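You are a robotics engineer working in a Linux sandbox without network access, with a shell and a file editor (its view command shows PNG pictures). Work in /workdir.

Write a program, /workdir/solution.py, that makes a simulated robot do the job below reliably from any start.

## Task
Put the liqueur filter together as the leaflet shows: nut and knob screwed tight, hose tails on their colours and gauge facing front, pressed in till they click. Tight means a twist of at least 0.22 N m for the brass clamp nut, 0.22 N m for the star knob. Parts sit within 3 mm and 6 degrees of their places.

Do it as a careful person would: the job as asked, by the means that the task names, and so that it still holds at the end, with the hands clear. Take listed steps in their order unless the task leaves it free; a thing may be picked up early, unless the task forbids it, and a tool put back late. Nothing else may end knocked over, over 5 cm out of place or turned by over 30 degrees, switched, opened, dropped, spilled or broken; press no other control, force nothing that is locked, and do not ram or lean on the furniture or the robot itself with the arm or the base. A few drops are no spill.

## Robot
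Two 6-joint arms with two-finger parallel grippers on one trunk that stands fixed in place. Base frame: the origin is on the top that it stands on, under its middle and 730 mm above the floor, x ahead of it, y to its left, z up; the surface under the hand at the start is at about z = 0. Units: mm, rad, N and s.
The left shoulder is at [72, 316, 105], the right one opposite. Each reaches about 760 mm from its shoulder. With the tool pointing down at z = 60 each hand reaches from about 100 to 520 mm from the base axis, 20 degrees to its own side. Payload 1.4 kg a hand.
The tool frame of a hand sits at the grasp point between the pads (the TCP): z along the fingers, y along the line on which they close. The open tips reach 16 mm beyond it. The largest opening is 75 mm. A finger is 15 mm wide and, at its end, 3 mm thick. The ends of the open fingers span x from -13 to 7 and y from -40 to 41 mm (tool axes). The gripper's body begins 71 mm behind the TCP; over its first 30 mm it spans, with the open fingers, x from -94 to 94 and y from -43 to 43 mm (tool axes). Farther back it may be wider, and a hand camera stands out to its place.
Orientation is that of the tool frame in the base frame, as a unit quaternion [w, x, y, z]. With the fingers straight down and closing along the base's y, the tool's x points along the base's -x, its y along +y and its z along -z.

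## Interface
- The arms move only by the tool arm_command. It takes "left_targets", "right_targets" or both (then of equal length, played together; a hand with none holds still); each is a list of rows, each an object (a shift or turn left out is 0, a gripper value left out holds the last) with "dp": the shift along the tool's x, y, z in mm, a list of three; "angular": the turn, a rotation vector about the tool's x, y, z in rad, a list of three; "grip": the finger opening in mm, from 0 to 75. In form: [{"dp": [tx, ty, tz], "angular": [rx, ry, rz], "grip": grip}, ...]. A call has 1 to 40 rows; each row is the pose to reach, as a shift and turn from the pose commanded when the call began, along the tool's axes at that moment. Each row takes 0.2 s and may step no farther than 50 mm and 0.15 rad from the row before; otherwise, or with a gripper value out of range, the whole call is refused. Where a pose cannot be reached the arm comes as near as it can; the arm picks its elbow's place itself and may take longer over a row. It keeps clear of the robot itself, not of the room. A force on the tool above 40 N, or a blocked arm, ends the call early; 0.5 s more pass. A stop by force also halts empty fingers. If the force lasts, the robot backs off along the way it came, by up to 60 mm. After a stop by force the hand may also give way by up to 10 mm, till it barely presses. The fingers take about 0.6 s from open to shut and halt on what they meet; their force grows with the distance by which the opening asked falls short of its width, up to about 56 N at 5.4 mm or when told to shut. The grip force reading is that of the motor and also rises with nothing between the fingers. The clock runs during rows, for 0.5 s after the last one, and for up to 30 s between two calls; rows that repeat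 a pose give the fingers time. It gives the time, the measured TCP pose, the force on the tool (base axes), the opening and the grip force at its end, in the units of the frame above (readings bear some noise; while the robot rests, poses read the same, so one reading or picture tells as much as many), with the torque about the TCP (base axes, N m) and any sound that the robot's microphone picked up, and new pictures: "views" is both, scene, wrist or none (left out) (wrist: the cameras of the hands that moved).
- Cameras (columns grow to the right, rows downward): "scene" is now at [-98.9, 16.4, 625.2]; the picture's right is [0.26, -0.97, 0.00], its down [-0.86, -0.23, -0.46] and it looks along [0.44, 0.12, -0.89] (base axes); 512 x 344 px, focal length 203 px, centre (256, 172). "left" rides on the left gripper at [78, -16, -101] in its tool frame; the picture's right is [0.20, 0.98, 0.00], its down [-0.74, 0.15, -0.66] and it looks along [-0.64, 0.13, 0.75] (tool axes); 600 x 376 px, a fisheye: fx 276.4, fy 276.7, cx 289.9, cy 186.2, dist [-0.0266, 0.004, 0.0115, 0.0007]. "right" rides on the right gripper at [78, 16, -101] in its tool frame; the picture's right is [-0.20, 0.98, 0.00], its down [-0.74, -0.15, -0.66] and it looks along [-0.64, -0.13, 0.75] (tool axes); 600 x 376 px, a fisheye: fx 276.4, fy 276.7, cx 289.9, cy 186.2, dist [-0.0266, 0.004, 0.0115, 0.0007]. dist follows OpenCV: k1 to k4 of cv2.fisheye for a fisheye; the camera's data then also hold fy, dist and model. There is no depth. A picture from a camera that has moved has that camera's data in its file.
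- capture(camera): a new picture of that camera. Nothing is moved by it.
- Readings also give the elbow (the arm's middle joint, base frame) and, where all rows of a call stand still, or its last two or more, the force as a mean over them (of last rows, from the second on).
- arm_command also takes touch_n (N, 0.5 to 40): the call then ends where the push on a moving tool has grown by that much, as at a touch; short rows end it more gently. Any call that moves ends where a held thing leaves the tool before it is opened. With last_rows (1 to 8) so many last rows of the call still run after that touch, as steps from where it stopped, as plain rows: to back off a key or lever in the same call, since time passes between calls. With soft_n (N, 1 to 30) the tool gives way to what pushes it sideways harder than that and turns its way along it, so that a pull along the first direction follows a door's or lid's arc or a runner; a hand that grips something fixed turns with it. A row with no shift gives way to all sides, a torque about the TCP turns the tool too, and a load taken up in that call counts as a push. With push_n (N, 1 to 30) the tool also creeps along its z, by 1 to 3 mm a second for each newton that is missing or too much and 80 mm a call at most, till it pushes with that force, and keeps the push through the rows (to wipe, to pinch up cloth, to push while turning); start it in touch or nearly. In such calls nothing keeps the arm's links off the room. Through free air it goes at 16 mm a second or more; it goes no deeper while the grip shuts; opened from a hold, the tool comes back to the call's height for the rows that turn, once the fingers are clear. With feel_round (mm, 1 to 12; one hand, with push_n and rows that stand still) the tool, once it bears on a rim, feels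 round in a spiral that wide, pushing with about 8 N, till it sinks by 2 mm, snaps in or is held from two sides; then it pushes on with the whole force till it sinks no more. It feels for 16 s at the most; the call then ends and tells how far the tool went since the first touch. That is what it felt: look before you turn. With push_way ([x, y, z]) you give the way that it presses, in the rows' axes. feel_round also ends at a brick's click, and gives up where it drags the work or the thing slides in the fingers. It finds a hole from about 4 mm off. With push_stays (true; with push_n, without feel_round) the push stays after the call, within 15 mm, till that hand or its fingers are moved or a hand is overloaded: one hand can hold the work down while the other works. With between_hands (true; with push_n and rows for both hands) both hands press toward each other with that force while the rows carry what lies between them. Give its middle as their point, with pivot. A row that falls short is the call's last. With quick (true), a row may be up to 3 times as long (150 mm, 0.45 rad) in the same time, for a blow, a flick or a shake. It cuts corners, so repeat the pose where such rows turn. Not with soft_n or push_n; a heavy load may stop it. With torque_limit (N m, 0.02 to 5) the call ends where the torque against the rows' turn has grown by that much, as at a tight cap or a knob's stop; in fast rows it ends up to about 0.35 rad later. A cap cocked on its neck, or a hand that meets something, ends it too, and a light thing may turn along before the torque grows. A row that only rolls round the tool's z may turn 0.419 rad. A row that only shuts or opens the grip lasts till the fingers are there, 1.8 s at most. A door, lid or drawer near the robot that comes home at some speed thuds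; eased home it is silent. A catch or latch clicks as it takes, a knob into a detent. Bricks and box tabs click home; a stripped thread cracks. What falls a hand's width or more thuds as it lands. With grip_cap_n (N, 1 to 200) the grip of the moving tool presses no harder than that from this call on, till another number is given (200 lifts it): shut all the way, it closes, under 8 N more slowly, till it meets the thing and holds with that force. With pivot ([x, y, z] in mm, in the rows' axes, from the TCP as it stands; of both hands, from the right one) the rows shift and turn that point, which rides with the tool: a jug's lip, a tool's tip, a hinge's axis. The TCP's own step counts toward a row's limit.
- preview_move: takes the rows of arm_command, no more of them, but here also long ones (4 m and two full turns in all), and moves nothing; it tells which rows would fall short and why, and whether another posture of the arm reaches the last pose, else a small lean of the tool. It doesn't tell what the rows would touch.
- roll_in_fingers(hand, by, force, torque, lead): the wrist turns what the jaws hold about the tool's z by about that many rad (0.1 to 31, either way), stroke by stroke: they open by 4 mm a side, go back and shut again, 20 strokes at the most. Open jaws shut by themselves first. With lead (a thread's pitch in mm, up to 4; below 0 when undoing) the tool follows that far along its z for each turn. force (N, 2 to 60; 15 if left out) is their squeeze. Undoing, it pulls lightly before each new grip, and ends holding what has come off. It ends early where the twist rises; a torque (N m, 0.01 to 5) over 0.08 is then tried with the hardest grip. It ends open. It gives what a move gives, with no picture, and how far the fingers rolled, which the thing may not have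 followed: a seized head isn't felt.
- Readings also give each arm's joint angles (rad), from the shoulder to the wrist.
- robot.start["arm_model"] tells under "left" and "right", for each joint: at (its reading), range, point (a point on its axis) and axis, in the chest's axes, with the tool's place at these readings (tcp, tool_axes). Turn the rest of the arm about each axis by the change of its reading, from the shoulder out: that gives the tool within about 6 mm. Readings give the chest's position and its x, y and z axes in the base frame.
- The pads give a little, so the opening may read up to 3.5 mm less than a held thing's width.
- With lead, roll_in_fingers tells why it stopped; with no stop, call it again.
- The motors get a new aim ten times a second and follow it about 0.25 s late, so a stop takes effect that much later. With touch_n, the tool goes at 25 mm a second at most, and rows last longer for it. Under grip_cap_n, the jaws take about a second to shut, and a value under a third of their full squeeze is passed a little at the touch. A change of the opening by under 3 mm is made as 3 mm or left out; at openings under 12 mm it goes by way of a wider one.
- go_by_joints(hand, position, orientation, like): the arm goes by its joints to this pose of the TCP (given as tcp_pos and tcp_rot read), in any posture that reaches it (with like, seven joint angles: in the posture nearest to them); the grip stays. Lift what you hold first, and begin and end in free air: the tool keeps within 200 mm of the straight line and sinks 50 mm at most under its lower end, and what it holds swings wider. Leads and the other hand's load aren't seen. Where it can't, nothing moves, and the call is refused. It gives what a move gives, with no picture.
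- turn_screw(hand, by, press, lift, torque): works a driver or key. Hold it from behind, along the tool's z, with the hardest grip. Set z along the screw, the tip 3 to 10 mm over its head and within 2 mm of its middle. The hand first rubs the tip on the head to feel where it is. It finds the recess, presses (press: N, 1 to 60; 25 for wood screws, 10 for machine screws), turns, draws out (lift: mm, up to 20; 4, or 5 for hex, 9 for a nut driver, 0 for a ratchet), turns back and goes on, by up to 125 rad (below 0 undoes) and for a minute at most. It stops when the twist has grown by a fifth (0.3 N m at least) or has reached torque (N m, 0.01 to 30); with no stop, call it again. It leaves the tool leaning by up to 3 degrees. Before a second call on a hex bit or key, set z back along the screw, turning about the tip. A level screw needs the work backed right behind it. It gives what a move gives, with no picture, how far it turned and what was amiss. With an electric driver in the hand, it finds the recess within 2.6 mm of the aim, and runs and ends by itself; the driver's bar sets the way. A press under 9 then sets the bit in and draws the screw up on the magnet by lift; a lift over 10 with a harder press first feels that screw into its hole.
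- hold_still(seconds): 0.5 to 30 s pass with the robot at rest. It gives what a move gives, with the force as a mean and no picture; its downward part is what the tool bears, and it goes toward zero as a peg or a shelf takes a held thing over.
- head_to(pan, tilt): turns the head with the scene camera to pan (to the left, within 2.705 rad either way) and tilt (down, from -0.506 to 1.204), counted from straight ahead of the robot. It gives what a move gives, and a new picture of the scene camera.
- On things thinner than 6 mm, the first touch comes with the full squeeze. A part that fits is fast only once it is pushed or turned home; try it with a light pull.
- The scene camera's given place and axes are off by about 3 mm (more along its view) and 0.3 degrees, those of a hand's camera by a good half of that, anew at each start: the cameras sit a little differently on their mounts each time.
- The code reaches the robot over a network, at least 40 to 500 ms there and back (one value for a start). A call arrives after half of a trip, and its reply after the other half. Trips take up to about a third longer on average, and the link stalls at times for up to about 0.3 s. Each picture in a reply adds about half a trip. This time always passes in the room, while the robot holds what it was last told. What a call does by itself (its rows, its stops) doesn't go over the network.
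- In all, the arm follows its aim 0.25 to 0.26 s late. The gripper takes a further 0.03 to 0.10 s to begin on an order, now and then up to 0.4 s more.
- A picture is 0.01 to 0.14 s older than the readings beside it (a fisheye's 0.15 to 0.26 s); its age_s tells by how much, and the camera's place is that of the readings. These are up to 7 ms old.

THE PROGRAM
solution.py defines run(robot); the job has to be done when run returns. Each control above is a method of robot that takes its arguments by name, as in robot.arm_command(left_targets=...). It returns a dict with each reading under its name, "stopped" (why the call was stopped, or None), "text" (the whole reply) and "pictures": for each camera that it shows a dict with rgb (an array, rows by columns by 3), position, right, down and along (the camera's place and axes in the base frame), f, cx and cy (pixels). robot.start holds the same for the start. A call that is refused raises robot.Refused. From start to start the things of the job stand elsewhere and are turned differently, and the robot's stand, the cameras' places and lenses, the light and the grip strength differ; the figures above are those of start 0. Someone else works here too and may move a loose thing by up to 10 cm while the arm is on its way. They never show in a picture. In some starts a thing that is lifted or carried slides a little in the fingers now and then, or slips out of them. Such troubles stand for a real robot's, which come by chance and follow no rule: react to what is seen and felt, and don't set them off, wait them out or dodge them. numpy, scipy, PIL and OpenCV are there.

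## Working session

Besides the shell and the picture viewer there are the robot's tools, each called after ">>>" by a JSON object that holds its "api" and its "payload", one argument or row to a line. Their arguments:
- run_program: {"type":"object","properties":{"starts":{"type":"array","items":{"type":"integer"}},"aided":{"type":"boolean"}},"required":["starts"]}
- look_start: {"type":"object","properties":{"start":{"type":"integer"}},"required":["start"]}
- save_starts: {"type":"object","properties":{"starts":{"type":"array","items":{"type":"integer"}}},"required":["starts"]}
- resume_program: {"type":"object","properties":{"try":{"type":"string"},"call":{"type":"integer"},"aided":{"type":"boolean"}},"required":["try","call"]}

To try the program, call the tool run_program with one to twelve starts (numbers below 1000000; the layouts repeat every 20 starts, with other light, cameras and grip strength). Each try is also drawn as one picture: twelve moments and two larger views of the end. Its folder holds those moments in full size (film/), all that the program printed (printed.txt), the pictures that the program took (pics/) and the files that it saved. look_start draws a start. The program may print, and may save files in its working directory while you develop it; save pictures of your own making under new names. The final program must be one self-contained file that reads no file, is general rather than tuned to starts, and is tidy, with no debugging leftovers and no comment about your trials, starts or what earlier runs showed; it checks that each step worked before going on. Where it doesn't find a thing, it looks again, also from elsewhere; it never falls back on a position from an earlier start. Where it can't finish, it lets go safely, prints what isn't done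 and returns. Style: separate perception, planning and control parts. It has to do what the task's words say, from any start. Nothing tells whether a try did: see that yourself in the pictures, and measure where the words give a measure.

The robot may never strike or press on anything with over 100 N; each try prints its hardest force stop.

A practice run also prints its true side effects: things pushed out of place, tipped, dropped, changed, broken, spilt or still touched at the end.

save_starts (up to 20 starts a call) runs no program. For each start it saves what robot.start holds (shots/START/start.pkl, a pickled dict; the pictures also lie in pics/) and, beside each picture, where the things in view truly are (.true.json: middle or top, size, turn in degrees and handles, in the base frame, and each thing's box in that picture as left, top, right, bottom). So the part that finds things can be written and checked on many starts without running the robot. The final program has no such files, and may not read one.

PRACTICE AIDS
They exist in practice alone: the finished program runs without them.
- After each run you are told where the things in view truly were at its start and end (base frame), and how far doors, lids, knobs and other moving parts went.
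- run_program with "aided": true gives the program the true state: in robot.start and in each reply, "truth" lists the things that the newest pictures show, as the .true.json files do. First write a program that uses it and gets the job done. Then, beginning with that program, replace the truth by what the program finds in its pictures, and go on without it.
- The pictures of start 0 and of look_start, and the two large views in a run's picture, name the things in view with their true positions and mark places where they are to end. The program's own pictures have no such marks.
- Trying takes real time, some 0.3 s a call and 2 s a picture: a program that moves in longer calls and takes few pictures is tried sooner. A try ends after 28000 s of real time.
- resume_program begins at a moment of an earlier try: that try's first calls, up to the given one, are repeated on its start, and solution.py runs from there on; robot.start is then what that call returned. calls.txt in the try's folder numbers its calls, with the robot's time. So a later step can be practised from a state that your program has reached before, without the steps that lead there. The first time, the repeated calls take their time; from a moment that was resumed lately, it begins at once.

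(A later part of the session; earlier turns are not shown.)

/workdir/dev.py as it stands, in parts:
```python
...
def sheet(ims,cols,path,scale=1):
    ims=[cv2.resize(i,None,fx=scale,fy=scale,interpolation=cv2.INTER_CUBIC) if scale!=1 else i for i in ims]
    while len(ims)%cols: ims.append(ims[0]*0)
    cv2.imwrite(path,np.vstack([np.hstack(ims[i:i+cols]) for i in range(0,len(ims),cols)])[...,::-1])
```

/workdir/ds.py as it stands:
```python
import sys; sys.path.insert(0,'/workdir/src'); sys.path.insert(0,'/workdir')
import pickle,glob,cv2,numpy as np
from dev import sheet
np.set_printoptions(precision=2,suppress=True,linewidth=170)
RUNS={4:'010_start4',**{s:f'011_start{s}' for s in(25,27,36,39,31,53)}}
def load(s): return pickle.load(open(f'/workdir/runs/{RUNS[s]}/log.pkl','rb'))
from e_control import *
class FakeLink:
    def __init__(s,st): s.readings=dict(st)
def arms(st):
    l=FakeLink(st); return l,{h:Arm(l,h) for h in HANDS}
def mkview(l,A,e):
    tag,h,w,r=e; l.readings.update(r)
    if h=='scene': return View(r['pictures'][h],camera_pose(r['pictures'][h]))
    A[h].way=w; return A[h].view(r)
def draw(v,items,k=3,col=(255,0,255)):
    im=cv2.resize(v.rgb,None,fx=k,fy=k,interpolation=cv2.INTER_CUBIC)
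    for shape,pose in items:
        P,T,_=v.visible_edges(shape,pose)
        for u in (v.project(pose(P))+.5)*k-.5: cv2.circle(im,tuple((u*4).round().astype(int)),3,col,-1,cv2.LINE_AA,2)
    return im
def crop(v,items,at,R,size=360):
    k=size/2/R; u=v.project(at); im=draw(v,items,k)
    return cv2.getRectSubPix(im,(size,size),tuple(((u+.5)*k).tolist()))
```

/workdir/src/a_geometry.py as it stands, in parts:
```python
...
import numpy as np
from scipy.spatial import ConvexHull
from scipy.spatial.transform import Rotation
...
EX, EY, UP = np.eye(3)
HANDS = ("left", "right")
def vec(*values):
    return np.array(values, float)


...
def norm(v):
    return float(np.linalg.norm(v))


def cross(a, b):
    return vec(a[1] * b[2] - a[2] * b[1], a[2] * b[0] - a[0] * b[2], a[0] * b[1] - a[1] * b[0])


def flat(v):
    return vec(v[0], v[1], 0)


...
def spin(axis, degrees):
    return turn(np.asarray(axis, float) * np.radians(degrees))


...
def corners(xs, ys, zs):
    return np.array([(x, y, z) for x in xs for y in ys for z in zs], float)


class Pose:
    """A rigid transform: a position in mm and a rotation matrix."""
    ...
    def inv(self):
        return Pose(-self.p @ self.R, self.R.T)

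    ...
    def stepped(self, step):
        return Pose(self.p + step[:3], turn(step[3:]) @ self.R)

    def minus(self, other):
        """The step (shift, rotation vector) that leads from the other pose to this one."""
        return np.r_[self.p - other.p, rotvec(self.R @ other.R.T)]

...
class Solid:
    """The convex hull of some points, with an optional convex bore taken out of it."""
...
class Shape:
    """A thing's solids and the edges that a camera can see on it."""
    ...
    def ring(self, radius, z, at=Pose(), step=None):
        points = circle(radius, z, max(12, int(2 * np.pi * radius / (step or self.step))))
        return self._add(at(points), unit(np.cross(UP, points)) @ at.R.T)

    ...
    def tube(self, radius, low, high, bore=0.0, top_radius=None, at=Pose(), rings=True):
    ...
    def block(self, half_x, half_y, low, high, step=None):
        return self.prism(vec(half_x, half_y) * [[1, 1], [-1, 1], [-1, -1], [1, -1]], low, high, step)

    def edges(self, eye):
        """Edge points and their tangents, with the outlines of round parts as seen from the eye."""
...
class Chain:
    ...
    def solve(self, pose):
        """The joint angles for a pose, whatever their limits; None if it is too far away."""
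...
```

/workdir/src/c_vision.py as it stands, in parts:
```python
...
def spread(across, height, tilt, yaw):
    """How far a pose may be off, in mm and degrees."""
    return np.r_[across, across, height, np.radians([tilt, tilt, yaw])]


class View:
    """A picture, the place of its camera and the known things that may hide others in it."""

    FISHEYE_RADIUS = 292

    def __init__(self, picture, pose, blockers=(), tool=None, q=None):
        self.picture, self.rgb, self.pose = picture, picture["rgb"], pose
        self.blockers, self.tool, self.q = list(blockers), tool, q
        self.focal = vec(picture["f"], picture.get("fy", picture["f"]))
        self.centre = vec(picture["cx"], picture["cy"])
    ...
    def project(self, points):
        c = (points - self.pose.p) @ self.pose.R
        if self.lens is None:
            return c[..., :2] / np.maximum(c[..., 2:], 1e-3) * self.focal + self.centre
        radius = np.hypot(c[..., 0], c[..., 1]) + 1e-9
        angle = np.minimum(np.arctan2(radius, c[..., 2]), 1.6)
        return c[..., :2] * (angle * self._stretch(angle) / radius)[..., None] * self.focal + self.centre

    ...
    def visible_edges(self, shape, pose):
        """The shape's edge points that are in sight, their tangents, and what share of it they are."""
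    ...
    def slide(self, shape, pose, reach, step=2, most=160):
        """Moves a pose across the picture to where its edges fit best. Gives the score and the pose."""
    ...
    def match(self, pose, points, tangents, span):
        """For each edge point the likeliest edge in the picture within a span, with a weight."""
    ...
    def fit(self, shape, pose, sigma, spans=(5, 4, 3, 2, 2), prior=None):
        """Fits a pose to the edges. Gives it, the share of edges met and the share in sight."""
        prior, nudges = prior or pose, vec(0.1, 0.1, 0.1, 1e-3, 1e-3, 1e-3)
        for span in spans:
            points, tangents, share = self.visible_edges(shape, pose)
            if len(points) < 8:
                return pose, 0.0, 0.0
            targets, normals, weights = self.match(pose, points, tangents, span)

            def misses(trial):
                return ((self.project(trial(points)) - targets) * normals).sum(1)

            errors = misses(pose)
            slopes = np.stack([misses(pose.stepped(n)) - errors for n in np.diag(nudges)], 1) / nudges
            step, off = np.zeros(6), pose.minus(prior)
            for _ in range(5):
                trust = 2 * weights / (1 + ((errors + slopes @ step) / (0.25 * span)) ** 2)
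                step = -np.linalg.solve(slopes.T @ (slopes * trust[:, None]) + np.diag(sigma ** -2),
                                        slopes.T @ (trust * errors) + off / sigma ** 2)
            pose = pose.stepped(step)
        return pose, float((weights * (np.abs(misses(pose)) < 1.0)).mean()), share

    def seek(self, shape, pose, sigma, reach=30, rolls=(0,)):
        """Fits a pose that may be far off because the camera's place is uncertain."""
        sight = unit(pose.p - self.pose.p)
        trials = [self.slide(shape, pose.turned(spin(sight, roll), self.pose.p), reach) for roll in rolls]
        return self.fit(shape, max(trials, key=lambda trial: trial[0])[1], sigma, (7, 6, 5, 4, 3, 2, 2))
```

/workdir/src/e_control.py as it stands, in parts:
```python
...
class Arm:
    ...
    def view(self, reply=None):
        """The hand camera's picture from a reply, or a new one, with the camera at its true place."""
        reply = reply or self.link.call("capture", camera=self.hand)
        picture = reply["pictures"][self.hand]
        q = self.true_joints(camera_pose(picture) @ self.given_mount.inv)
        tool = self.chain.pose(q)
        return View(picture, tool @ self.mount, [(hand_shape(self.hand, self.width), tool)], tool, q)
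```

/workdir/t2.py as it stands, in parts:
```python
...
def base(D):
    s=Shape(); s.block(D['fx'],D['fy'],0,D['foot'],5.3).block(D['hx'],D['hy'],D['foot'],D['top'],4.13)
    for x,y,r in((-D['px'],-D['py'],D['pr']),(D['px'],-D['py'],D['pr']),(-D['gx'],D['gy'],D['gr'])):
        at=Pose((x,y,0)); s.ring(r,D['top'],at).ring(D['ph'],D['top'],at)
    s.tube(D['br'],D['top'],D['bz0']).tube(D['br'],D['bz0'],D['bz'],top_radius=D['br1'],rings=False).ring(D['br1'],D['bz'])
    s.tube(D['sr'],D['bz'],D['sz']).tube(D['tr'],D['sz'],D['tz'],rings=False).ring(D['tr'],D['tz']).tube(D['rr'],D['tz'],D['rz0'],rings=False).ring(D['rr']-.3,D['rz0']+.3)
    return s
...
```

View /workdir/v/a.png

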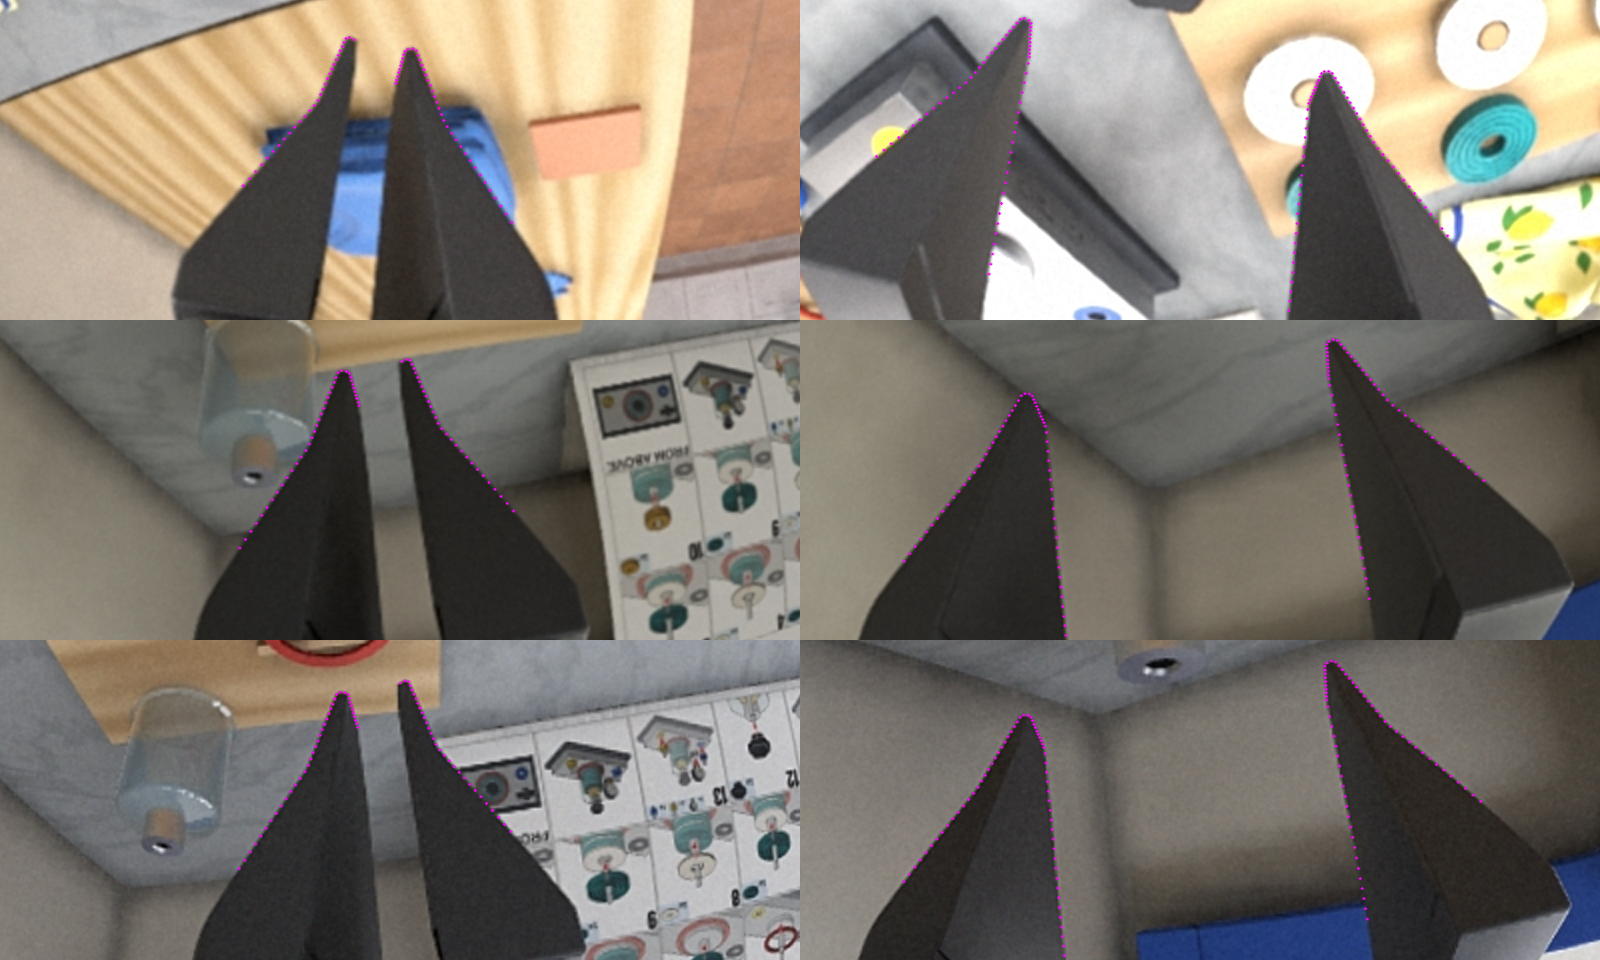

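```bash
cd /workdir; cat > src/b_models.py <<'E'
from a_geometry import *
# ======================================================================================
# Models of the hand and the parts
# ======================================================================================


@lru_cache(maxsize=None)
def hand_shape(hand, width):
    """The gripper at an opening in whole mm, with the outline that its own camera sees."""
    shape = Shape(2.0)
    tip = [(7, 0, 16), (7, 2.7, 16), (-4, 0, 15), (-4, 2.7, 15)]
    kink = [(7, 0, -12), (7, 7.5, -12), (-28, 0, -12), (-28, 5, -12)]
    root = [(7, 23, -50), (7, 23, -68), (7, 3, -68), (-84, 3, -62), (-84, 23, -68), (-84, 3, -68)]
    outline = [(7.3, 18.5, -38.5), (7.2, 7.6, -12.1), (7.1, 2.7, 15.9), (6.6, 0.2, 15.4),
               (-4.3, 0, 14.8), (-23.1, 0.5, -6), (-42.2, 1.9, -27.5)]
    for side in (1, -1):
        for points in (tip + kink, kink + root):
            shape.solids.append(Solid((np.array(points) + EY * width / 2) * [1, side, 1]))
        line = (np.array(outline) + EY * width / 2) * [1, side, 1]
        for a, b in zip(line, line[1:]):
            shape.line(a, b)
    shape.solids.append(Solid(corners((8, -92), (-48, 48), (-63, -200))))
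    return shape


PORTS = {"blue tail": vec(-80, -24, 43), "yellow tail": vec(80, -24, 43), "gauge": vec(-80, 28, 43)}
DECK, SLEEVE_TOP, THREAD_TOP, ROD_TOP = 43.0, 96.0, 113.0, 161.0


def base_shape():
    shape = Shape().block(115, 65, 0, 8, 6).block(104.7, 49.8, 8, DECK, 4)
    for port in PORTS.values():
        shape.ring(15.2, 0, Pose(port)).ring(5.75, 0, Pose(port))
    shape.tube(32.3, DECK, 51).tube(32.3, 51, 54.6, top_radius=30.2, rings=False).ring(30.2, 54.6)
    return shape.tube(7.9, 54.6, SLEEVE_TOP).tube(6, SLEEVE_TOP, THREAD_TOP).tube(4, THREAD_TOP, ROD_TOP)
E
python - <<'E'
s=open('/workdir/src/e_control.py').read()
s=s.replace("hand_shape(self.hand, self.width)","hand_shape(self.hand, round(self.width))")
open('/workdir/src/e_control.py','w').write(s)
E
cat >> src/c_vision.py <<'E'


def camera_mount(hand, given, views):
    """The camera's true place on the gripper, from the outline of the open fingers."""
    fingers = Shape()
    fingers.points, fingers.tangents = hand_shape(hand, 75).points, hand_shape(hand, 75).tangents
    steps = []
    for view in views:
        bare = View(view.picture, given)
        _, start = bare.slide(fingers, Pose(), 8, 1)
        pose, _, _ = bare.fit(fingers, start, spread(5, 5, 0.15, 0.15), (5, 4, 3, 2, 2), Pose())
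        steps.append(pose.minus(Pose()))
    return Pose().stepped(np.median(steps, axis=0)).inv @ given


def joint_offsets(arms, sightings, base):
    """The joint offsets with which all sightings (arm, view, pose) agree on one base on the table."""
    def standing(x):
        return Pose(base.p + vec(x[0], x[1], 0), spin(UP, x[2]) @ base.R)

    def misfit(x):
        rows = [x[:3] / [6, 6, 1], x[3:] / 0.04]
        for arm, view, seen in sightings:
            change = x[3:].reshape(-1, 6)[arms.index(arm)] - arm.offset
            tool = standing(x) @ seen.inv @ view.tool
            rows.append(arm.chain.pose(view.q + change).minus(tool) / spread(1.3, 1.3, 0.3, 0.3))
        return np.concatenate(rows)

    start = np.r_[0, 0, 0, np.ravel([arm.offset for arm in arms])]
    x = least_squares(misfit, start, loss="soft_l1", f_scale=1.5, x_scale="jac").x
    return x[3:].reshape(-1, 6), standing(x)
E
sed -i 's/^from scipy.spatial import ConvexHull/from scipy.optimize import least_squares\nfrom scipy.spatial import ConvexHull/' src/a_geometry.py
cat > t5.py <<'E'
from ds import *
import time
B=base_shape(); out={}
for s in RUNS:
    st,T,log=load(s); l,A=arms(st); t0=time.time()
    t=[x for x in T if x['name']=='filter base'][0]; TB=Pose(flat(t['centre']),spin(UP,t['yaw']))
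    v=mkview(l,A,log[4]); b,q,sh=v.seek(B,TB,spread(10,.3,.2,5),4); b=Pose(flat(b.p),spin(UP,b.yaw))
    print(s,'scene',b.minus(TB)*[1,1,1,57,57,57],round(q,2))
    for h in HANDS:
        V=[mkview(l,A,e) for e in log if e[1]==h and e[3][h+'_grip_width']>70][:4]
        A[h].mount=camera_mount(h,A[h].given_mount,V); print('  mount',(A[h].given_mount@A[h].mount.inv).p)
    S=[]
    for e in log:
        if e[0]=='cal':
            v=mkview(l,A,e); p,q,sh=v.seek(B,b,spread(30,30,8,8),30,np.arange(-8,9,2)); S.append((A[e[1]],v,p)); print('   ',e[1],round(q,2),round(sh,2),end='')
    off,b=joint_offsets(list(A.values()),S,b); print('\n  ',np.degrees(off).ravel(),b.minus(TB)*[1,1,1,57,57,57],time.time()-t0)
    for a,o in zip(A.values(),off): a.offset=o
    R=[]
    for e in log:
        if e[1]!='scene':
            v=mkview(l,A,e); p,q,sh=v.seek(B,b,spread(30,30,8,8),6)
            if sh>.5 and q>.4: R.append(p.minus(b)*[1,1,1,57,57,57]); R[-1]=np.r_[R[-1],norm(v.pose.p-b.p)]
    print('   n',len(R),'rms',np.sqrt((np.array(R)**2).mean(0)))
    out[s]={h:(A[h].offset,A[h].mount.p,A[h].mount.R) for h in HANDS}; out[s]['base']=(b.p,b.R)
pickle.dump(out,open('dscal.pkl','wb'))
E
time python t5.py
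```

```text
4 scene [ 0.29  2.09  0.    0.    0.   -0.33] 0.79
  mount [ 0.27 -1.38  0.28]
  mount [ 0.06 -0.63  0.68]
    left 0.62 0.71    left 0.62 0.93    left 0.78 0.88    right 0.76 0.81    right 0.7 0.63    right 0.73 0.78
   [ 1.26  0.02 -0.17  0.58  0.67  2.21 -0.97  0.35 -0.08  3.96  0.8  -0.  ] [-7.3  -5.83  0.    0.    0.   -1.64] 1.5234706401824951
   n 12 rms [  4.08   5.49   2.4    0.62   0.65   0.61 372.14]
25 scene [0.24 2.02 0.   0.   0.   0.31] 0.74
  mount [-0.15 -0.53 -2.44]
  mount [ 1.85 -0.6  -1.94]
    left 0.71 0.92    left 0.58 0.99    left 0.73 0.97    right 0.73 0.87    right 0.76 0.6    right 0.72 0.66
   [ 1.23 -0.46 -0.11 -1.68  2.48  2.87 -0.12  0.1  -0.75  0.12  0.13  2.65] [ 3.8  -0.87  0.    0.    0.   -0.12] 1.231520175933838
   n 12 rms [  4.49   4.04   2.04   0.64   0.8    0.45 386.34]
27 scene [ 1.43  6.09  0.    0.    0.   -0.32] 0.71
  mount [-3.86 -0.09  3.15]
  mount [ 1.43 -0.96 -1.1 ]
    left 0.71 0.89    left 0.68 0.99    left 0.73 1.0    right 0.74 0.89    right 0.73 0.56    right 0.73 0.74
   [ 1.3   0.23 -0.66  1.51  1.78  0.58  0.1   0.1   0.32  2.12 -0.22 -1.08] [-8.8  -0.78  0.    0.    0.   -1.2 ] 1.1810359954833984
   n 9 rms [  1.83   3.5    2.33   0.64   0.42   0.15 359.38]
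36 scene [3.88 1.94 0.   0.   0.   0.09] 0.68
  mount [-0.18 -1.16 -1.25]
  mount [-0.62 -0.26  0.37]
    left 0.73 0.73    left 0.59 0.62    left 0.75 0.95    right 0.76 0.84    right 0.65 0.67    right 0.71 0.66
   [ 0.47  0.51 -0.85 -0.46 -0.45  3.09 -0.74 -0.11 -0.89  0.96 -0.29 -0.39] [-0.71 -2.82  0.    0.    0.   -0.29] 1.2094426155090332
   n 11 rms [  3.55   3.46   2.16   0.4    0.66   1.06 366.55]
39 scene [-2.2  -0.19  0.    0.    0.    0.25] 0.72
  mount [ 0.26 -1.39 -1.41]
  mount [-3.2  -1.51  4.6 ]
    left 0.76 0.78    left 0.8 0.71    right 0.62 0.78    right 0.58 0.3    right 0.71 1.0
   [ 2.58 -3.34  0.57 -2.89 -1.83  0.12 -0.58  1.55 -1.97  3.65  0.97  0.46] [ 1.65 -2.9   0.    0.    0.   -1.65] 1.0927081108093262
   n 9 rms [  2.3    6.59   1.8    0.82   0.61   0.54 368.76]
31 scene [1.33 1.7  0.   0.   0.   0.01] 0.72
  mount [1.87 0.94 0.33]
  mount [ 1.91 -1.35 -0.81]
    left 0.74 0.87    left 0.61 0.88    left 0.75 0.82    right 0.68 0.79    right 0.78 0.57    right 0.69 0.75
   [ 1.4  -0.11 -0.22 -0.72  1.45  1.35  1.34  0.14 -0.13  0.06  2.94 -1.01] [-0.33 -1.25  0.    0.    0.    0.06] 1.340606451034546
   n 11 rms [  7.05   9.1    8.56   1.87   0.94   1.12 367.37]
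53 scene [-0.8  -3.74  0.    0.    0.   -0.09] 0.74
  mount [-1.72 -0.72  1.1 ]
  mount [-3.4  -0.26  3.19]
    left 0.54 0.61    left 0.49 0.32    left 0.59 0.71    right 0.68 0.92    right 0.71 0.71    right 0.7 0.8
   [ 0.46  2.34 -1.88  4.15  1.45 -3.95  2.85  0.43 -1.13  1.82  2.55 -1.21] [-8.82  7.73  0.    0.    0.    1.82] 1.5301427841186523
   n 11 rms [  4.36   3.25   4.01   0.64   0.99   0.37 384.48]
real	0m15.715s
user	0m15.271s
sys	0m0.559s
```

```bash
cd /workdir; python - <<'E'
s=open('src/c_vision.py').read()
s=s.replace('''class View:
    """A picture,''','''@dataclass
class Sighting:
    """A fitted pose, the share of its edges that were met, the share in sight, and its covariance."""

    pose: Pose
    support: float = 0.0
    share: float = 0.0
    covariance: np.ndarray = None


class View:
    """A picture,''')
s=s.replace('''        """Fits a pose to the edges. Gives it, the share of edges met and the share in sight."""
''','''        """Fits a pose to the picture's edges, searching fewer pixels around them in each round."""
''').replace("return pose, 0.0, 0.0","return Sighting(pose)")
s=s.replace('''                step = -np.linalg.solve(slopes.T @ (slopes * trust[:, None]) + np.diag(sigma ** -2),
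                                        slopes.T @ (trust * errors) + off / sigma ** 2)
''','''                covariance = np.linalg.inv(slopes.T @ (slopes * trust[:, None]) + np.diag(sigma ** -2))
                step = -covariance @ (slopes.T @ (trust * errors) + off / sigma ** 2)
''').replace("return pose, float((weights * (np.abs(misses(pose)) < 1.0)).mean()), share","return Sighting(pose, float((weights * (np.abs(misses(pose)) < 1)).mean()), share, covariance)")
s=s.replace("pose, _, _ = bare.fit(fingers, start, spread(5, 5, 0.15, 0.15), (5, 4, 3, 2, 2), Pose())\n        steps.append(pose.minus(Pose()))","steps.append(bare.fit(fingers, start, spread(5, 5, 0.15, 0.15), prior=Pose()).pose.minus(Pose()))")
i=s.index("def joint_offsets")
s=s[:i]+'''def joint_offsets(arms, sightings, base):
    """The joint offsets with which all sightings (arm, view, sighting) agree on one level base."""
    weights = []
    for _, view, seen in sightings:
        lever = np.eye(6)
        lever[:3, 3:] = np.cross(np.eye(3), seen.pose.p - view.tool.p).T
        covariance = 6 * seen.covariance + lever @ np.diag(spread(1.0, 1.2, 0.22, 0.22) ** 2) @ lever.T
        weights.append(np.linalg.inv(np.linalg.cholesky(covariance)))

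    def standing(x):
        return Pose(base.p + vec(x[0], x[1], 0), spin(UP, x[2]) @ base.R)

    def misfit(x):
        rows = [x[:3] / [3, 3, 0.3], x[3:] / 0.035]
        for (arm, view, seen), weight in zip(sightings, weights):
            tool = arm.chain.pose(view.q + x[3:].reshape(-1, 6)[arms.index(arm)] - arm.offset)
            rows.append(weight @ (tool @ view.tool.inv @ seen.pose).minus(standing(x)))
        return np.concatenate(rows)

    start = np.r_[0, 0, 0, np.ravel([arm.offset for arm in arms])]
    x = least_squares(misfit, start, loss="soft_l1", f_scale=1.5, x_scale="jac").x
    return x[3:].reshape(-1, 6), standing(x)
'''
open('src/c_vision.py','w').write(s)
E
sed -i '1i from dataclasses import dataclass' src/a_geometry.py
cat > t5.py <<'E'
from ds import *
import time
B=base_shape(); out={}
for s in RUNS:
    st,T,log=load(s); l,A=arms(st); t0=time.time()
    t=[x for x in T if x['name']=='filter base'][0]; TB=Pose(flat(t['centre']),spin(UP,t['yaw']))
    v=mkview(l,A,log[4]); b=v.seek(B,TB,spread(10,.3,.2,5),4).pose; b0=b=Pose(flat(b.p),spin(UP,b.yaw))
    for h in HANDS:
        V=[mkview(l,A,e) for e in log if e[1]==h and e[3][h+'_grip_width']>70][:4]
        A[h].mount=camera_mount(h,A[h].given_mount,V)
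    for it in range(2):
        S=[]
        for e in log:
            if e[0]=='cal' or it and e[0]=='survey':
                v=mkview(l,A,e); g=v.seek(B,b,spread(30,30,8,8),*((30,np.arange(-8,9,2)) if it==0 else (8,)))
                if g.support>.45 and g.share>.3: S.append((A[e[1]],v,g))
        off,b=joint_offsets(list(A.values()),S,b0); print(s,len(S),np.degrees(off).ravel(),(b.minus(TB)*[1,1,1,57,57,57])[[0,1,5]])
        for a,o in zip(A.values(),off): a.offset=o
    R=[]
    for e in log:
        if e[1]!='scene':
            v=mkview(l,A,e); g=v.seek(B,b,spread(30,30,8,8),8)
            if g.share>.5 and g.support>.5: R.append(g.pose.minus(b)*[1,1,1,57,57,57])
    print('   n',len(R),'rms',np.sqrt((np.array(R)**2).mean(0)))
    out[s]={h:(A[h].offset,A[h].mount.p,A[h].mount.R) for h in HANDS}; out[s]['base']=(b.p,b.R)
pickle.dump(out,open('dscal.pkl','wb'))
E
time python t5.py
```

```text
4 6 [ 1.18 -0.94  0.65  0.96  0.85  2.68 -0.11  0.49 -0.35  4.09  0.83  0.22] [-10.88  -0.51  -1.02]
4 9 [ 1.49 -0.31 -0.19  1.06  0.77  2.71 -0.63 -0.12  0.47  3.77  0.55  0.09] [-10.58  -4.56  -1.31]
   n 12 rms [3.91 4.71 1.75 0.53 0.72 0.72]
25 6 [ 1.21 -0.77  0.12 -1.4   2.58  3.15  0.15  0.11 -0.79  0.17 -0.03  2.58] [2.19 1.28 0.21]
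25 8 [ 1.26 -0.86  0.24 -1.42  2.57  3.17  0.01 -0.08 -0.64  0.07 -0.37  2.52] [1.6  1.23 0.17]
   n 12 rms [4.09 3.26 0.77 0.55 0.76 0.44]
27 6 [ 0.67 -0.3  -0.05  1.53  1.67  0.68  0.54  1.21 -0.84  2.3  -0.28 -1.2 ] [-7.13  4.12 -0.55]
27 9 [ 1.51 -0.12 -0.23  1.51  1.83  1.3   0.04 -0.05  0.3   2.4  -0.8  -1.54] [-10.97  -0.31  -0.68]
   n 9 rms [2.35 1.99 1.07 0.39 0.53 0.11]
36 6 [ 0.2   0.24 -0.87  0.09 -0.41  3.32  0.22  0.31 -1.11  0.66  0.07  0.14] [0.84 1.33 0.04]
36 10 [ 0.18  0.91 -2.04  0.72 -0.61  3.15  0.03 -0.   -0.87  0.59 -0.01  0.13] [ 0.18  0.43 -0.14]
   n 11 rms [3.16 2.71 2.44 0.39 0.75 1.04]
39 4 [ 2.42 -4.11  0.88 -2.43 -1.35  1.22 -0.12  1.2  -0.86  2.14  0.86 -0.14] [-1.19  1.97 -0.3 ]
39 7 [ 1.69 -0.3  -1.03 -4.41 -2.31 -0.72 -2.56  1.43 -1.33  2.63  0.71 -0.72] [16.27 -9.83 -1.85]
   n 9 rms [1.62 1.34 1.65 1.05 0.69 0.22]
31 6 [ 1.11 -0.12 -0.39 -0.43  1.38  1.06  1.34  0.52 -0.61  0.19  2.83 -0.94] [0.47 0.34 0.02]
31 10 [ 1.02  0.75 -1.46 -0.21  1.2   0.92  0.49  0.71 -1.15  0.67  2.19 -1.59] [ 2.61 -2.37 -0.03]
   n 11 rms [6.17 8.65 3.41 0.65 1.11 1.03]
53 6 [-0.19  5.87 -8.85  7.79  0.83 -6.04  1.46  0.33 -0.96  1.63  2.63 -0.96] [-5.36 -0.21  0.07]
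53 8 [ 0.22  3.09 -3.19  3.91  1.54 -6.28  0.83 -0.01 -0.63  1.67  2.29 -1.41] [-6.82 -3.27 -0.04]
   n 11 rms [2.55 3.6  2.78 0.65 0.81 0.34]
real	0m22.692s
user	0m21.238s
sys	0m0.709s
```

```bash
cd /workdir; cat > t6.py <<'E'
from ds import *
B=base_shape(); cal=pickle.load(open('dscal.pkl','rb')); ims=[]
for s in (4,39,53):
    st,T,log=load(s); l,A=arms(st)
    t=[x for x in T if x['name']=='filter base'][0]; TB=Pose(flat(t['centre']),spin(UP,t['yaw']))
    for h in HANDS: A[h].mount=Pose(*cal[s][h][1:])
    for e in log:
        if e[0]=='cal' or e[0]=='survey':
            v=mkview(l,A,e); g=v.seek(B,TB,spread(30,30,8,8),36,np.arange(-8,9,2))
            if g.support>.45 and g.share>.3:
                tool=TB@g.pose.inv@v.tool; dq=A[e[1]].chain.solve(tool)-v.q
                print(s,e[0],e[1][0],'%.2f %.2f d%d'%(g.support,g.share,norm(v.pose.p-TB.p)),'dq',np.degrees(dq),'sd',np.sqrt(np.diag(g.covariance))*[1,1,1,57,57,57],'q',v.q)
                if e[0]=='cal' and len(ims)<12: ims.append(crop(v,[(B,g.pose)],g.pose((0,0,40)),110,450))
sheet(ims,4,'v/a.png')
E
python t6.py
```

```text
4 survey r 0.65 0.73 d437 dq [ 1.63  1.12  1.74 -0.13  0.18  2.33] sd [0.5  0.59 0.47 0.18 0.13 0.14] q [-0.01 -0.22  1.71  1.35  1.57 -0.01]
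4 cal l 0.62 0.71 d324 dq [-0.   -0.05 -0.16  0.41  0.89  2.59] sd [0.26 0.21 0.33 0.11 0.11 0.1 ] q [ 0.77  0.14  1.33  1.24  1.57 -0.  ]
4 cal l 0.62 0.93 d382 dq [ 0.36  0.35 -0.68  0.65  0.55  3.17] sd [0.15 0.29 0.26 0.14 0.09 0.1 ] q [ 0.54 -0.04  1.55  1.33  1.59 -0.45]
4 cal l 0.78 0.88 d334 dq [ 0.15  0.43 -0.42  0.73  1.31  2.45] sd [0.22 0.08 0.22 0.06 0.08 0.05] q [1.03 0.32 1.14 1.16 1.54 0.47]
4 survey l 0.63 1.00 d398 dq [ 0.23  0.38 -1.17  1.01  0.72  2.88] sd [0.21 0.3  0.26 0.13 0.09 0.1 ] q [ 0.43 -0.19  1.71  1.37  1.57  0.  ]
4 cal r 0.76 0.81 d323 dq [-1.61  2.41 -2.84  4.57 -0.05 -2.1 ] sd [0.18 0.17 0.22 0.1  0.08 0.07] q [0.8  0.19 1.27 1.24 1.57 0.01]
4 cal r 0.70 0.63 d393 dq [-2.    2.49 -1.92  4.29  0.84 -2.63] sd [0.36 0.15 0.35 0.17 0.16 0.07] q [1.04 0.01 1.5  1.33 1.55 0.45]
4 cal r 0.73 0.78 d320 dq [-1.04  4.26 -6.14  6.1  -0.5  -1.63] sd [0.1  0.26 0.23 0.13 0.06 0.09] q [ 0.54  0.38  1.05  1.18  1.6  -0.47]
4 survey r 0.62 0.85 d408 dq [-1.94  2.7  -1.11  2.18 -0.25 -2.39] sd [0.25 0.33 0.26 0.13 0.1  0.11] q [ 0.61 -0.2   1.7   1.37  1.57 -0.01]
39 cal l 0.76 0.78 d338 dq [ 2.92 -3.85  0.51 -2.41 -1.36  2.03] sd [0.22 0.09 0.26 0.08 0.11 0.06] q [ 0.5  -0.39  1.8   1.41  1.56  0.  ]
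39 cal l 0.80 0.71 d316 dq [ 3.24 -4.04  1.54 -3.51 -0.25  2.03] sd [0.25 0.09 0.28 0.06 0.1  0.08] q [ 0.62 -0.31  1.77  1.24  1.53  0.35]
39 survey l 0.75 1.00 d332 dq [ 4.8  -3.02  1.08 -3.62 -1.3   4.17] sd [0.2  0.07 0.2  0.06 0.1  0.05] q [ 0.87 -0.28  1.88  1.46  1.57 -0.  ]
39 survey l 0.69 0.69 d337 dq [-3.08 -4.6   1.67 -3.05 -2.92 -3.39] sd [0.24 0.22 0.31 0.1  0.09 0.1 ] q [-0.26 -0.29  1.86  1.46  1.58 -0.  ]
39 cal r 0.62 0.78 d381 dq [-0.36  1.91 -2.1   3.17  1.09 -0.76] sd [0.15 0.34 0.27 0.18 0.12 0.11] q [ 1.1   0.36  1.06  1.41  1.57 -0.  ]
39 cal r 0.71 1.00 d356 dq [-0.59  1.6  -1.77  2.76  0.29 -0.86] sd [0.1  0.26 0.2  0.13 0.07 0.09] q [ 0.93  0.48  0.91  1.3   1.59 -0.39]
39 survey r 0.64 0.80 d521 dq [ 1.47  7.46 -9.45  7.85  1.77  1.65] sd [0.27 0.8  0.43 0.25 0.15 0.2 ] q [ 0.7  -0.28  1.88  1.46  1.57 -0.  ]
53 survey r 0.70 1.00 d361 dq [ 1.39  1.37 -1.43  1.04  2.29 -0.95] sd [0.23 0.1  0.2  0.07 0.12 0.08] q [ 0.   -0.22  1.71  1.36  1.57 -0.  ]
53 cal l 0.54 0.61 d425 dq [ -0.86  10.67 -18.29  14.06   0.82  -6.28] sd [0.33 0.47 0.39 0.16 0.23 0.11] q [0.97 0.36 1.06 1.41 1.57 0.01]
53 cal l 0.49 0.32 d478 dq [  2.67  10.68 -12.77   4.83  -0.38  -3.59] sd [0.33 1.15 1.19 0.71 0.34 0.15] q [ 0.73  0.23  1.28  1.43  1.58 -0.45]
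53 cal l 0.59 0.71 d402 dq [-0.54  4.38 -5.16  4.92  1.78 -7.18] sd [0.4  0.23 0.32 0.13 0.19 0.12] q [1.13 0.48 0.9  1.3  1.55 0.39]
53 cal r 0.68 0.92 d343 dq [ 1.32  1.66 -2.24  1.69  2.62 -1.04] sd [0.23 0.1  0.21 0.11 0.14 0.09] q [ 0.32 -0.11  1.6   1.34  1.57  0.  ]
53 cal r 0.71 0.71 d381 dq [ 0.95  2.24 -2.74  1.93  2.65 -1.15] sd [0.31 0.1  0.25 0.15 0.16 0.15] q [ 0.54 -0.19  1.71  1.42  1.55  0.43]
53 cal r 0.70 0.80 d316 dq [ 1.27  1.03 -1.58  1.44  2.61 -1.08] sd [0.17 0.12 0.19 0.08 0.11 0.07] q [ 0.18 -0.03  1.54  1.18  1.6  -0.38]
53 survey r 0.63 0.61 d390 dq [ 2.02  2.06 -0.03 -1.37  4.1   0.45] sd [0.71 0.2  0.61 0.22 0.19 0.22] q [ 0.69 -0.28  1.88  1.46  1.57 -0.  ]
53 survey r 0.69 1.00 d383 dq [ 2.17  1.56 -1.84  1.49  2.1   0.07] sd [0.31 0.12 0.23 0.07 0.13 0.09] q [-0.21 -0.27  1.87  1.47  1.57 -0.  ]
```

View /workdir/v/a.png

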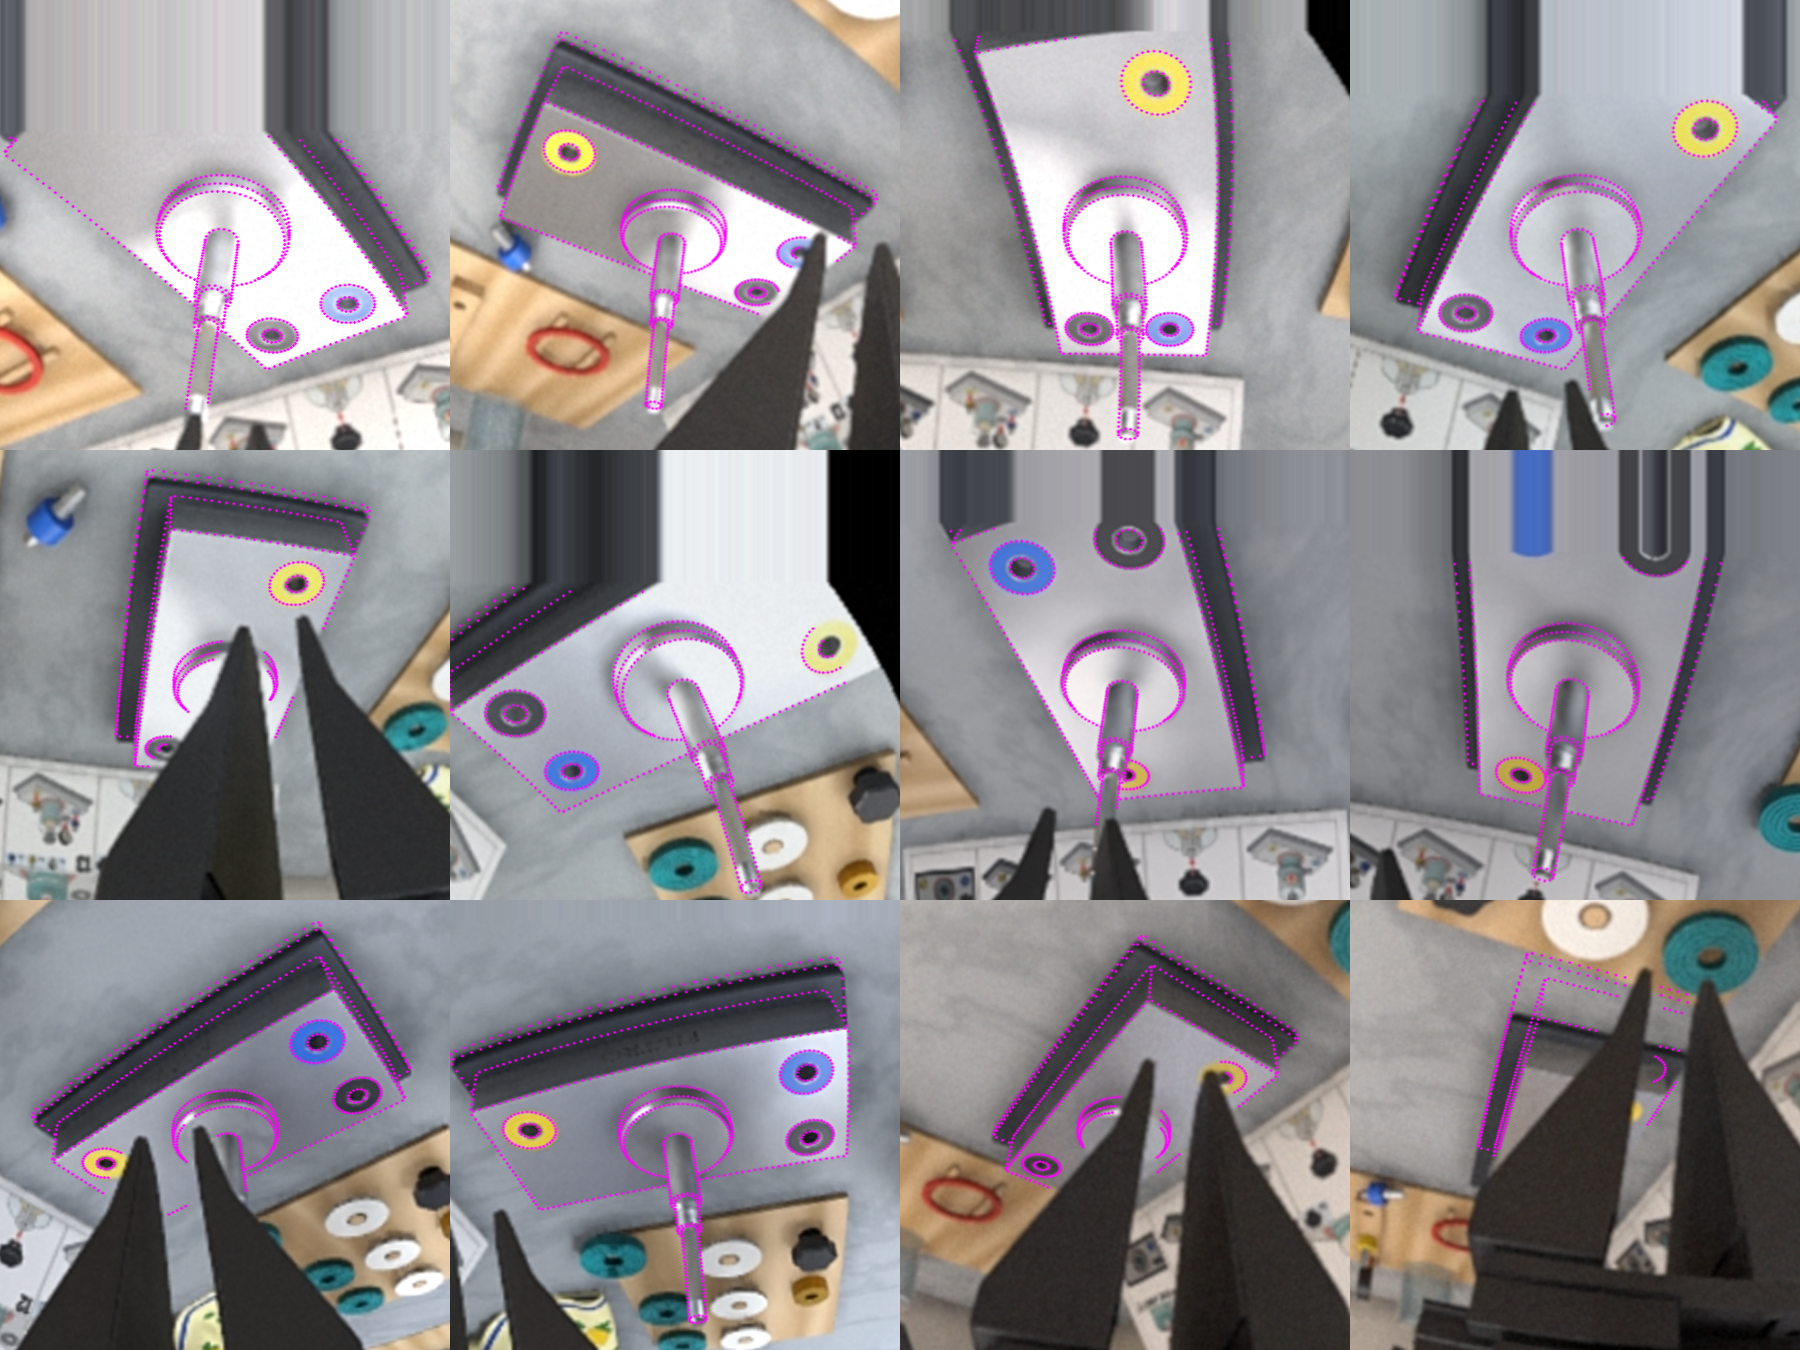

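```bash
cd /workdir; cat > fitdims.py <<'E'
from ds import *
def refine(make,D,free,obs,rounds=(3,2,2),sig=spread(20,20,10,10)):
    "obs: list of [view,pose]; alternate pose fit and Schur-reduced dimension update"
    D=dict(D)
    for span in rounds:
        S=make(D); H=np.eye(len(free))*.3; g=np.zeros(len(free)); sup=[]
        Ss=[make({**D,k:D[k]+1e-3}) for k in free]
        for o in obs:
            v=o[0]; f=v.fit(S,o[1],sig,(span+1,span)); o[1]=p=f.pose; sup.append(f.support)
            eye=p.inv(v.pose.p); PA,TA=S.edges(eye); P,T,_=v.visible_edges(S,p)
            if len(P)<10: continue
            from scipy.spatial import cKDTree
            idx=cKDTree(np.c_[PA,TA]).query(np.c_[P,T])[1]; tg,n,w=v.match(p,P,T,span)
            m=lambda X:((v.project(X)-tg)*n).sum(1); e=m(p(P)); w=w/(1+(e/(.3*span))**2)
            h=np.array([.1,.1,.1,1e-3,1e-3,1e-3]); Jp=np.stack([m(p.stepped(d)(P))-e for d in np.diag(h)],1)/h
            Jd=[]
            for s2 in Ss:
                P2=s2.edges(eye)[0]; Jd.append((m(p(P2[idx]))-e)/1e-3 if len(P2)==len(PA) else e*0)
            Jd=np.stack(Jd,1); A=Jp.T@(Jp*w[:,None])+np.diag(sig**-2); Bm=Jp.T@(Jd*w[:,None])
            H+=Jd.T@(Jd*w[:,None])-Bm.T@np.linalg.solve(A,Bm); g+=Jd.T@(w*e)-Bm.T@np.linalg.solve(A,Jp.T@(w*e))
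        d=-np.linalg.solve(H,g)
        for k,x in zip(free,d): D[k]+=float(np.clip(1.3*x,-2,2))
    print({k:round(x,2) for k,x in D.items()},'support',np.round(np.mean(sup),2),'sd',np.sqrt(np.diag(np.linalg.inv(H)))*.5)
    return D
def calibrated(s):
    cal=pickle.load(open('/workdir/dscal.pkl','rb'))[s]; st,T,log=load(s); l,A=arms(st)
    for h in HANDS: A[h].offset=cal[h][0]; A[h].mount=Pose(*cal[h][1:])
    return T,[(e[0],e[1],mkview(l,A,e)) for e in log],Pose(*cal['base'])
E
cat > t7.py <<'E'
from fitdims import *
def mk(D):
    s=Shape().block(D['fx'],D['fy'],D['f0'],D['f1'],6.1).block(D['hx'],D['hy'],D['f1'],43,4.1)
    for x,y in((-D['px'],-D['py']),(D['px'],-D['py']),(-D['px'],D['gy'])):
        s.ring(D['pr'],D['pz'],Pose((x,y,0))).ring(D['ph'],D['pz'],Pose((x,y,0)))
    s.tube(D['br'],43,D['b1']).tube(D['br'],D['b1'],D['b2'],top_radius=D['br2'],rings=False).ring(D['br2'],D['b2'])
    return s.tube(D['sr'],D['b2'],D['sz']).tube(D['tr'],D['sz'],D['tz']).tube(D['rr'],D['tz'],D['rz'])
D=dict(fx=115,fy=65,f0=6,f1=13,hx=104.7,hy=49.8,px=80,py=24,gy=28,pr=15.2,ph=5.75,pz=43,br=32.3,b1=51,b2=54.6,br2=30.2,sr=7.9,sz=96,tr=6,tz=113,rr=4,rz=161)
obs=[]; S=mk(D)
for s in RUNS:
    T,V,b=calibrated(s)
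    for tag,h,v in V:
        if tag=='cal':
            g=v.seek(S,b,spread(30,30,8,8),20)
            if g.support>.55 and g.share>.7: obs.append([v,g.pose])
print(len(obs))
D=refine(mk,D,[k for k in D if k!='px'],obs,(3,3,2,2,2,1.5,1.5))
sheet([crop(v,[(mk(D),p)],p((0,0,40)),100,600) for v,p in obs[2::5][:6]],3,'v/a.png')
E
time python t7.py
```

```text
30
{'fx': 114.52, 'fy': 64.91, 'f0': 5.81, 'f1': 15.99, 'hx': 104.86, 'hy': 49.79, 'px': 80, 'py': 23.96, 'gy': 27.82, 'pr': 15.15, 'ph': 5.63, 'pz': 43.61, 'br': 32.37, 'b1': 52.91, 'b2': 55.1, 'br2': 30.17, 'sr': 7.88, 'sz': 100.39, 'tr': 6.16, 'tz': 113.55, 'rr': 3.9, 'rz': 162.84} support 0.76 sd [0.05 0.03 0.08 0.06 0.03 0.02 0.02 0.03 0.01 0.03 0.03 0.02 0.05 0.04 0.02 0.02 0.09 0.04 0.09 0.02 0.11]
real	0m10.238s
user	0m9.812s
sys	0m0.321s
```

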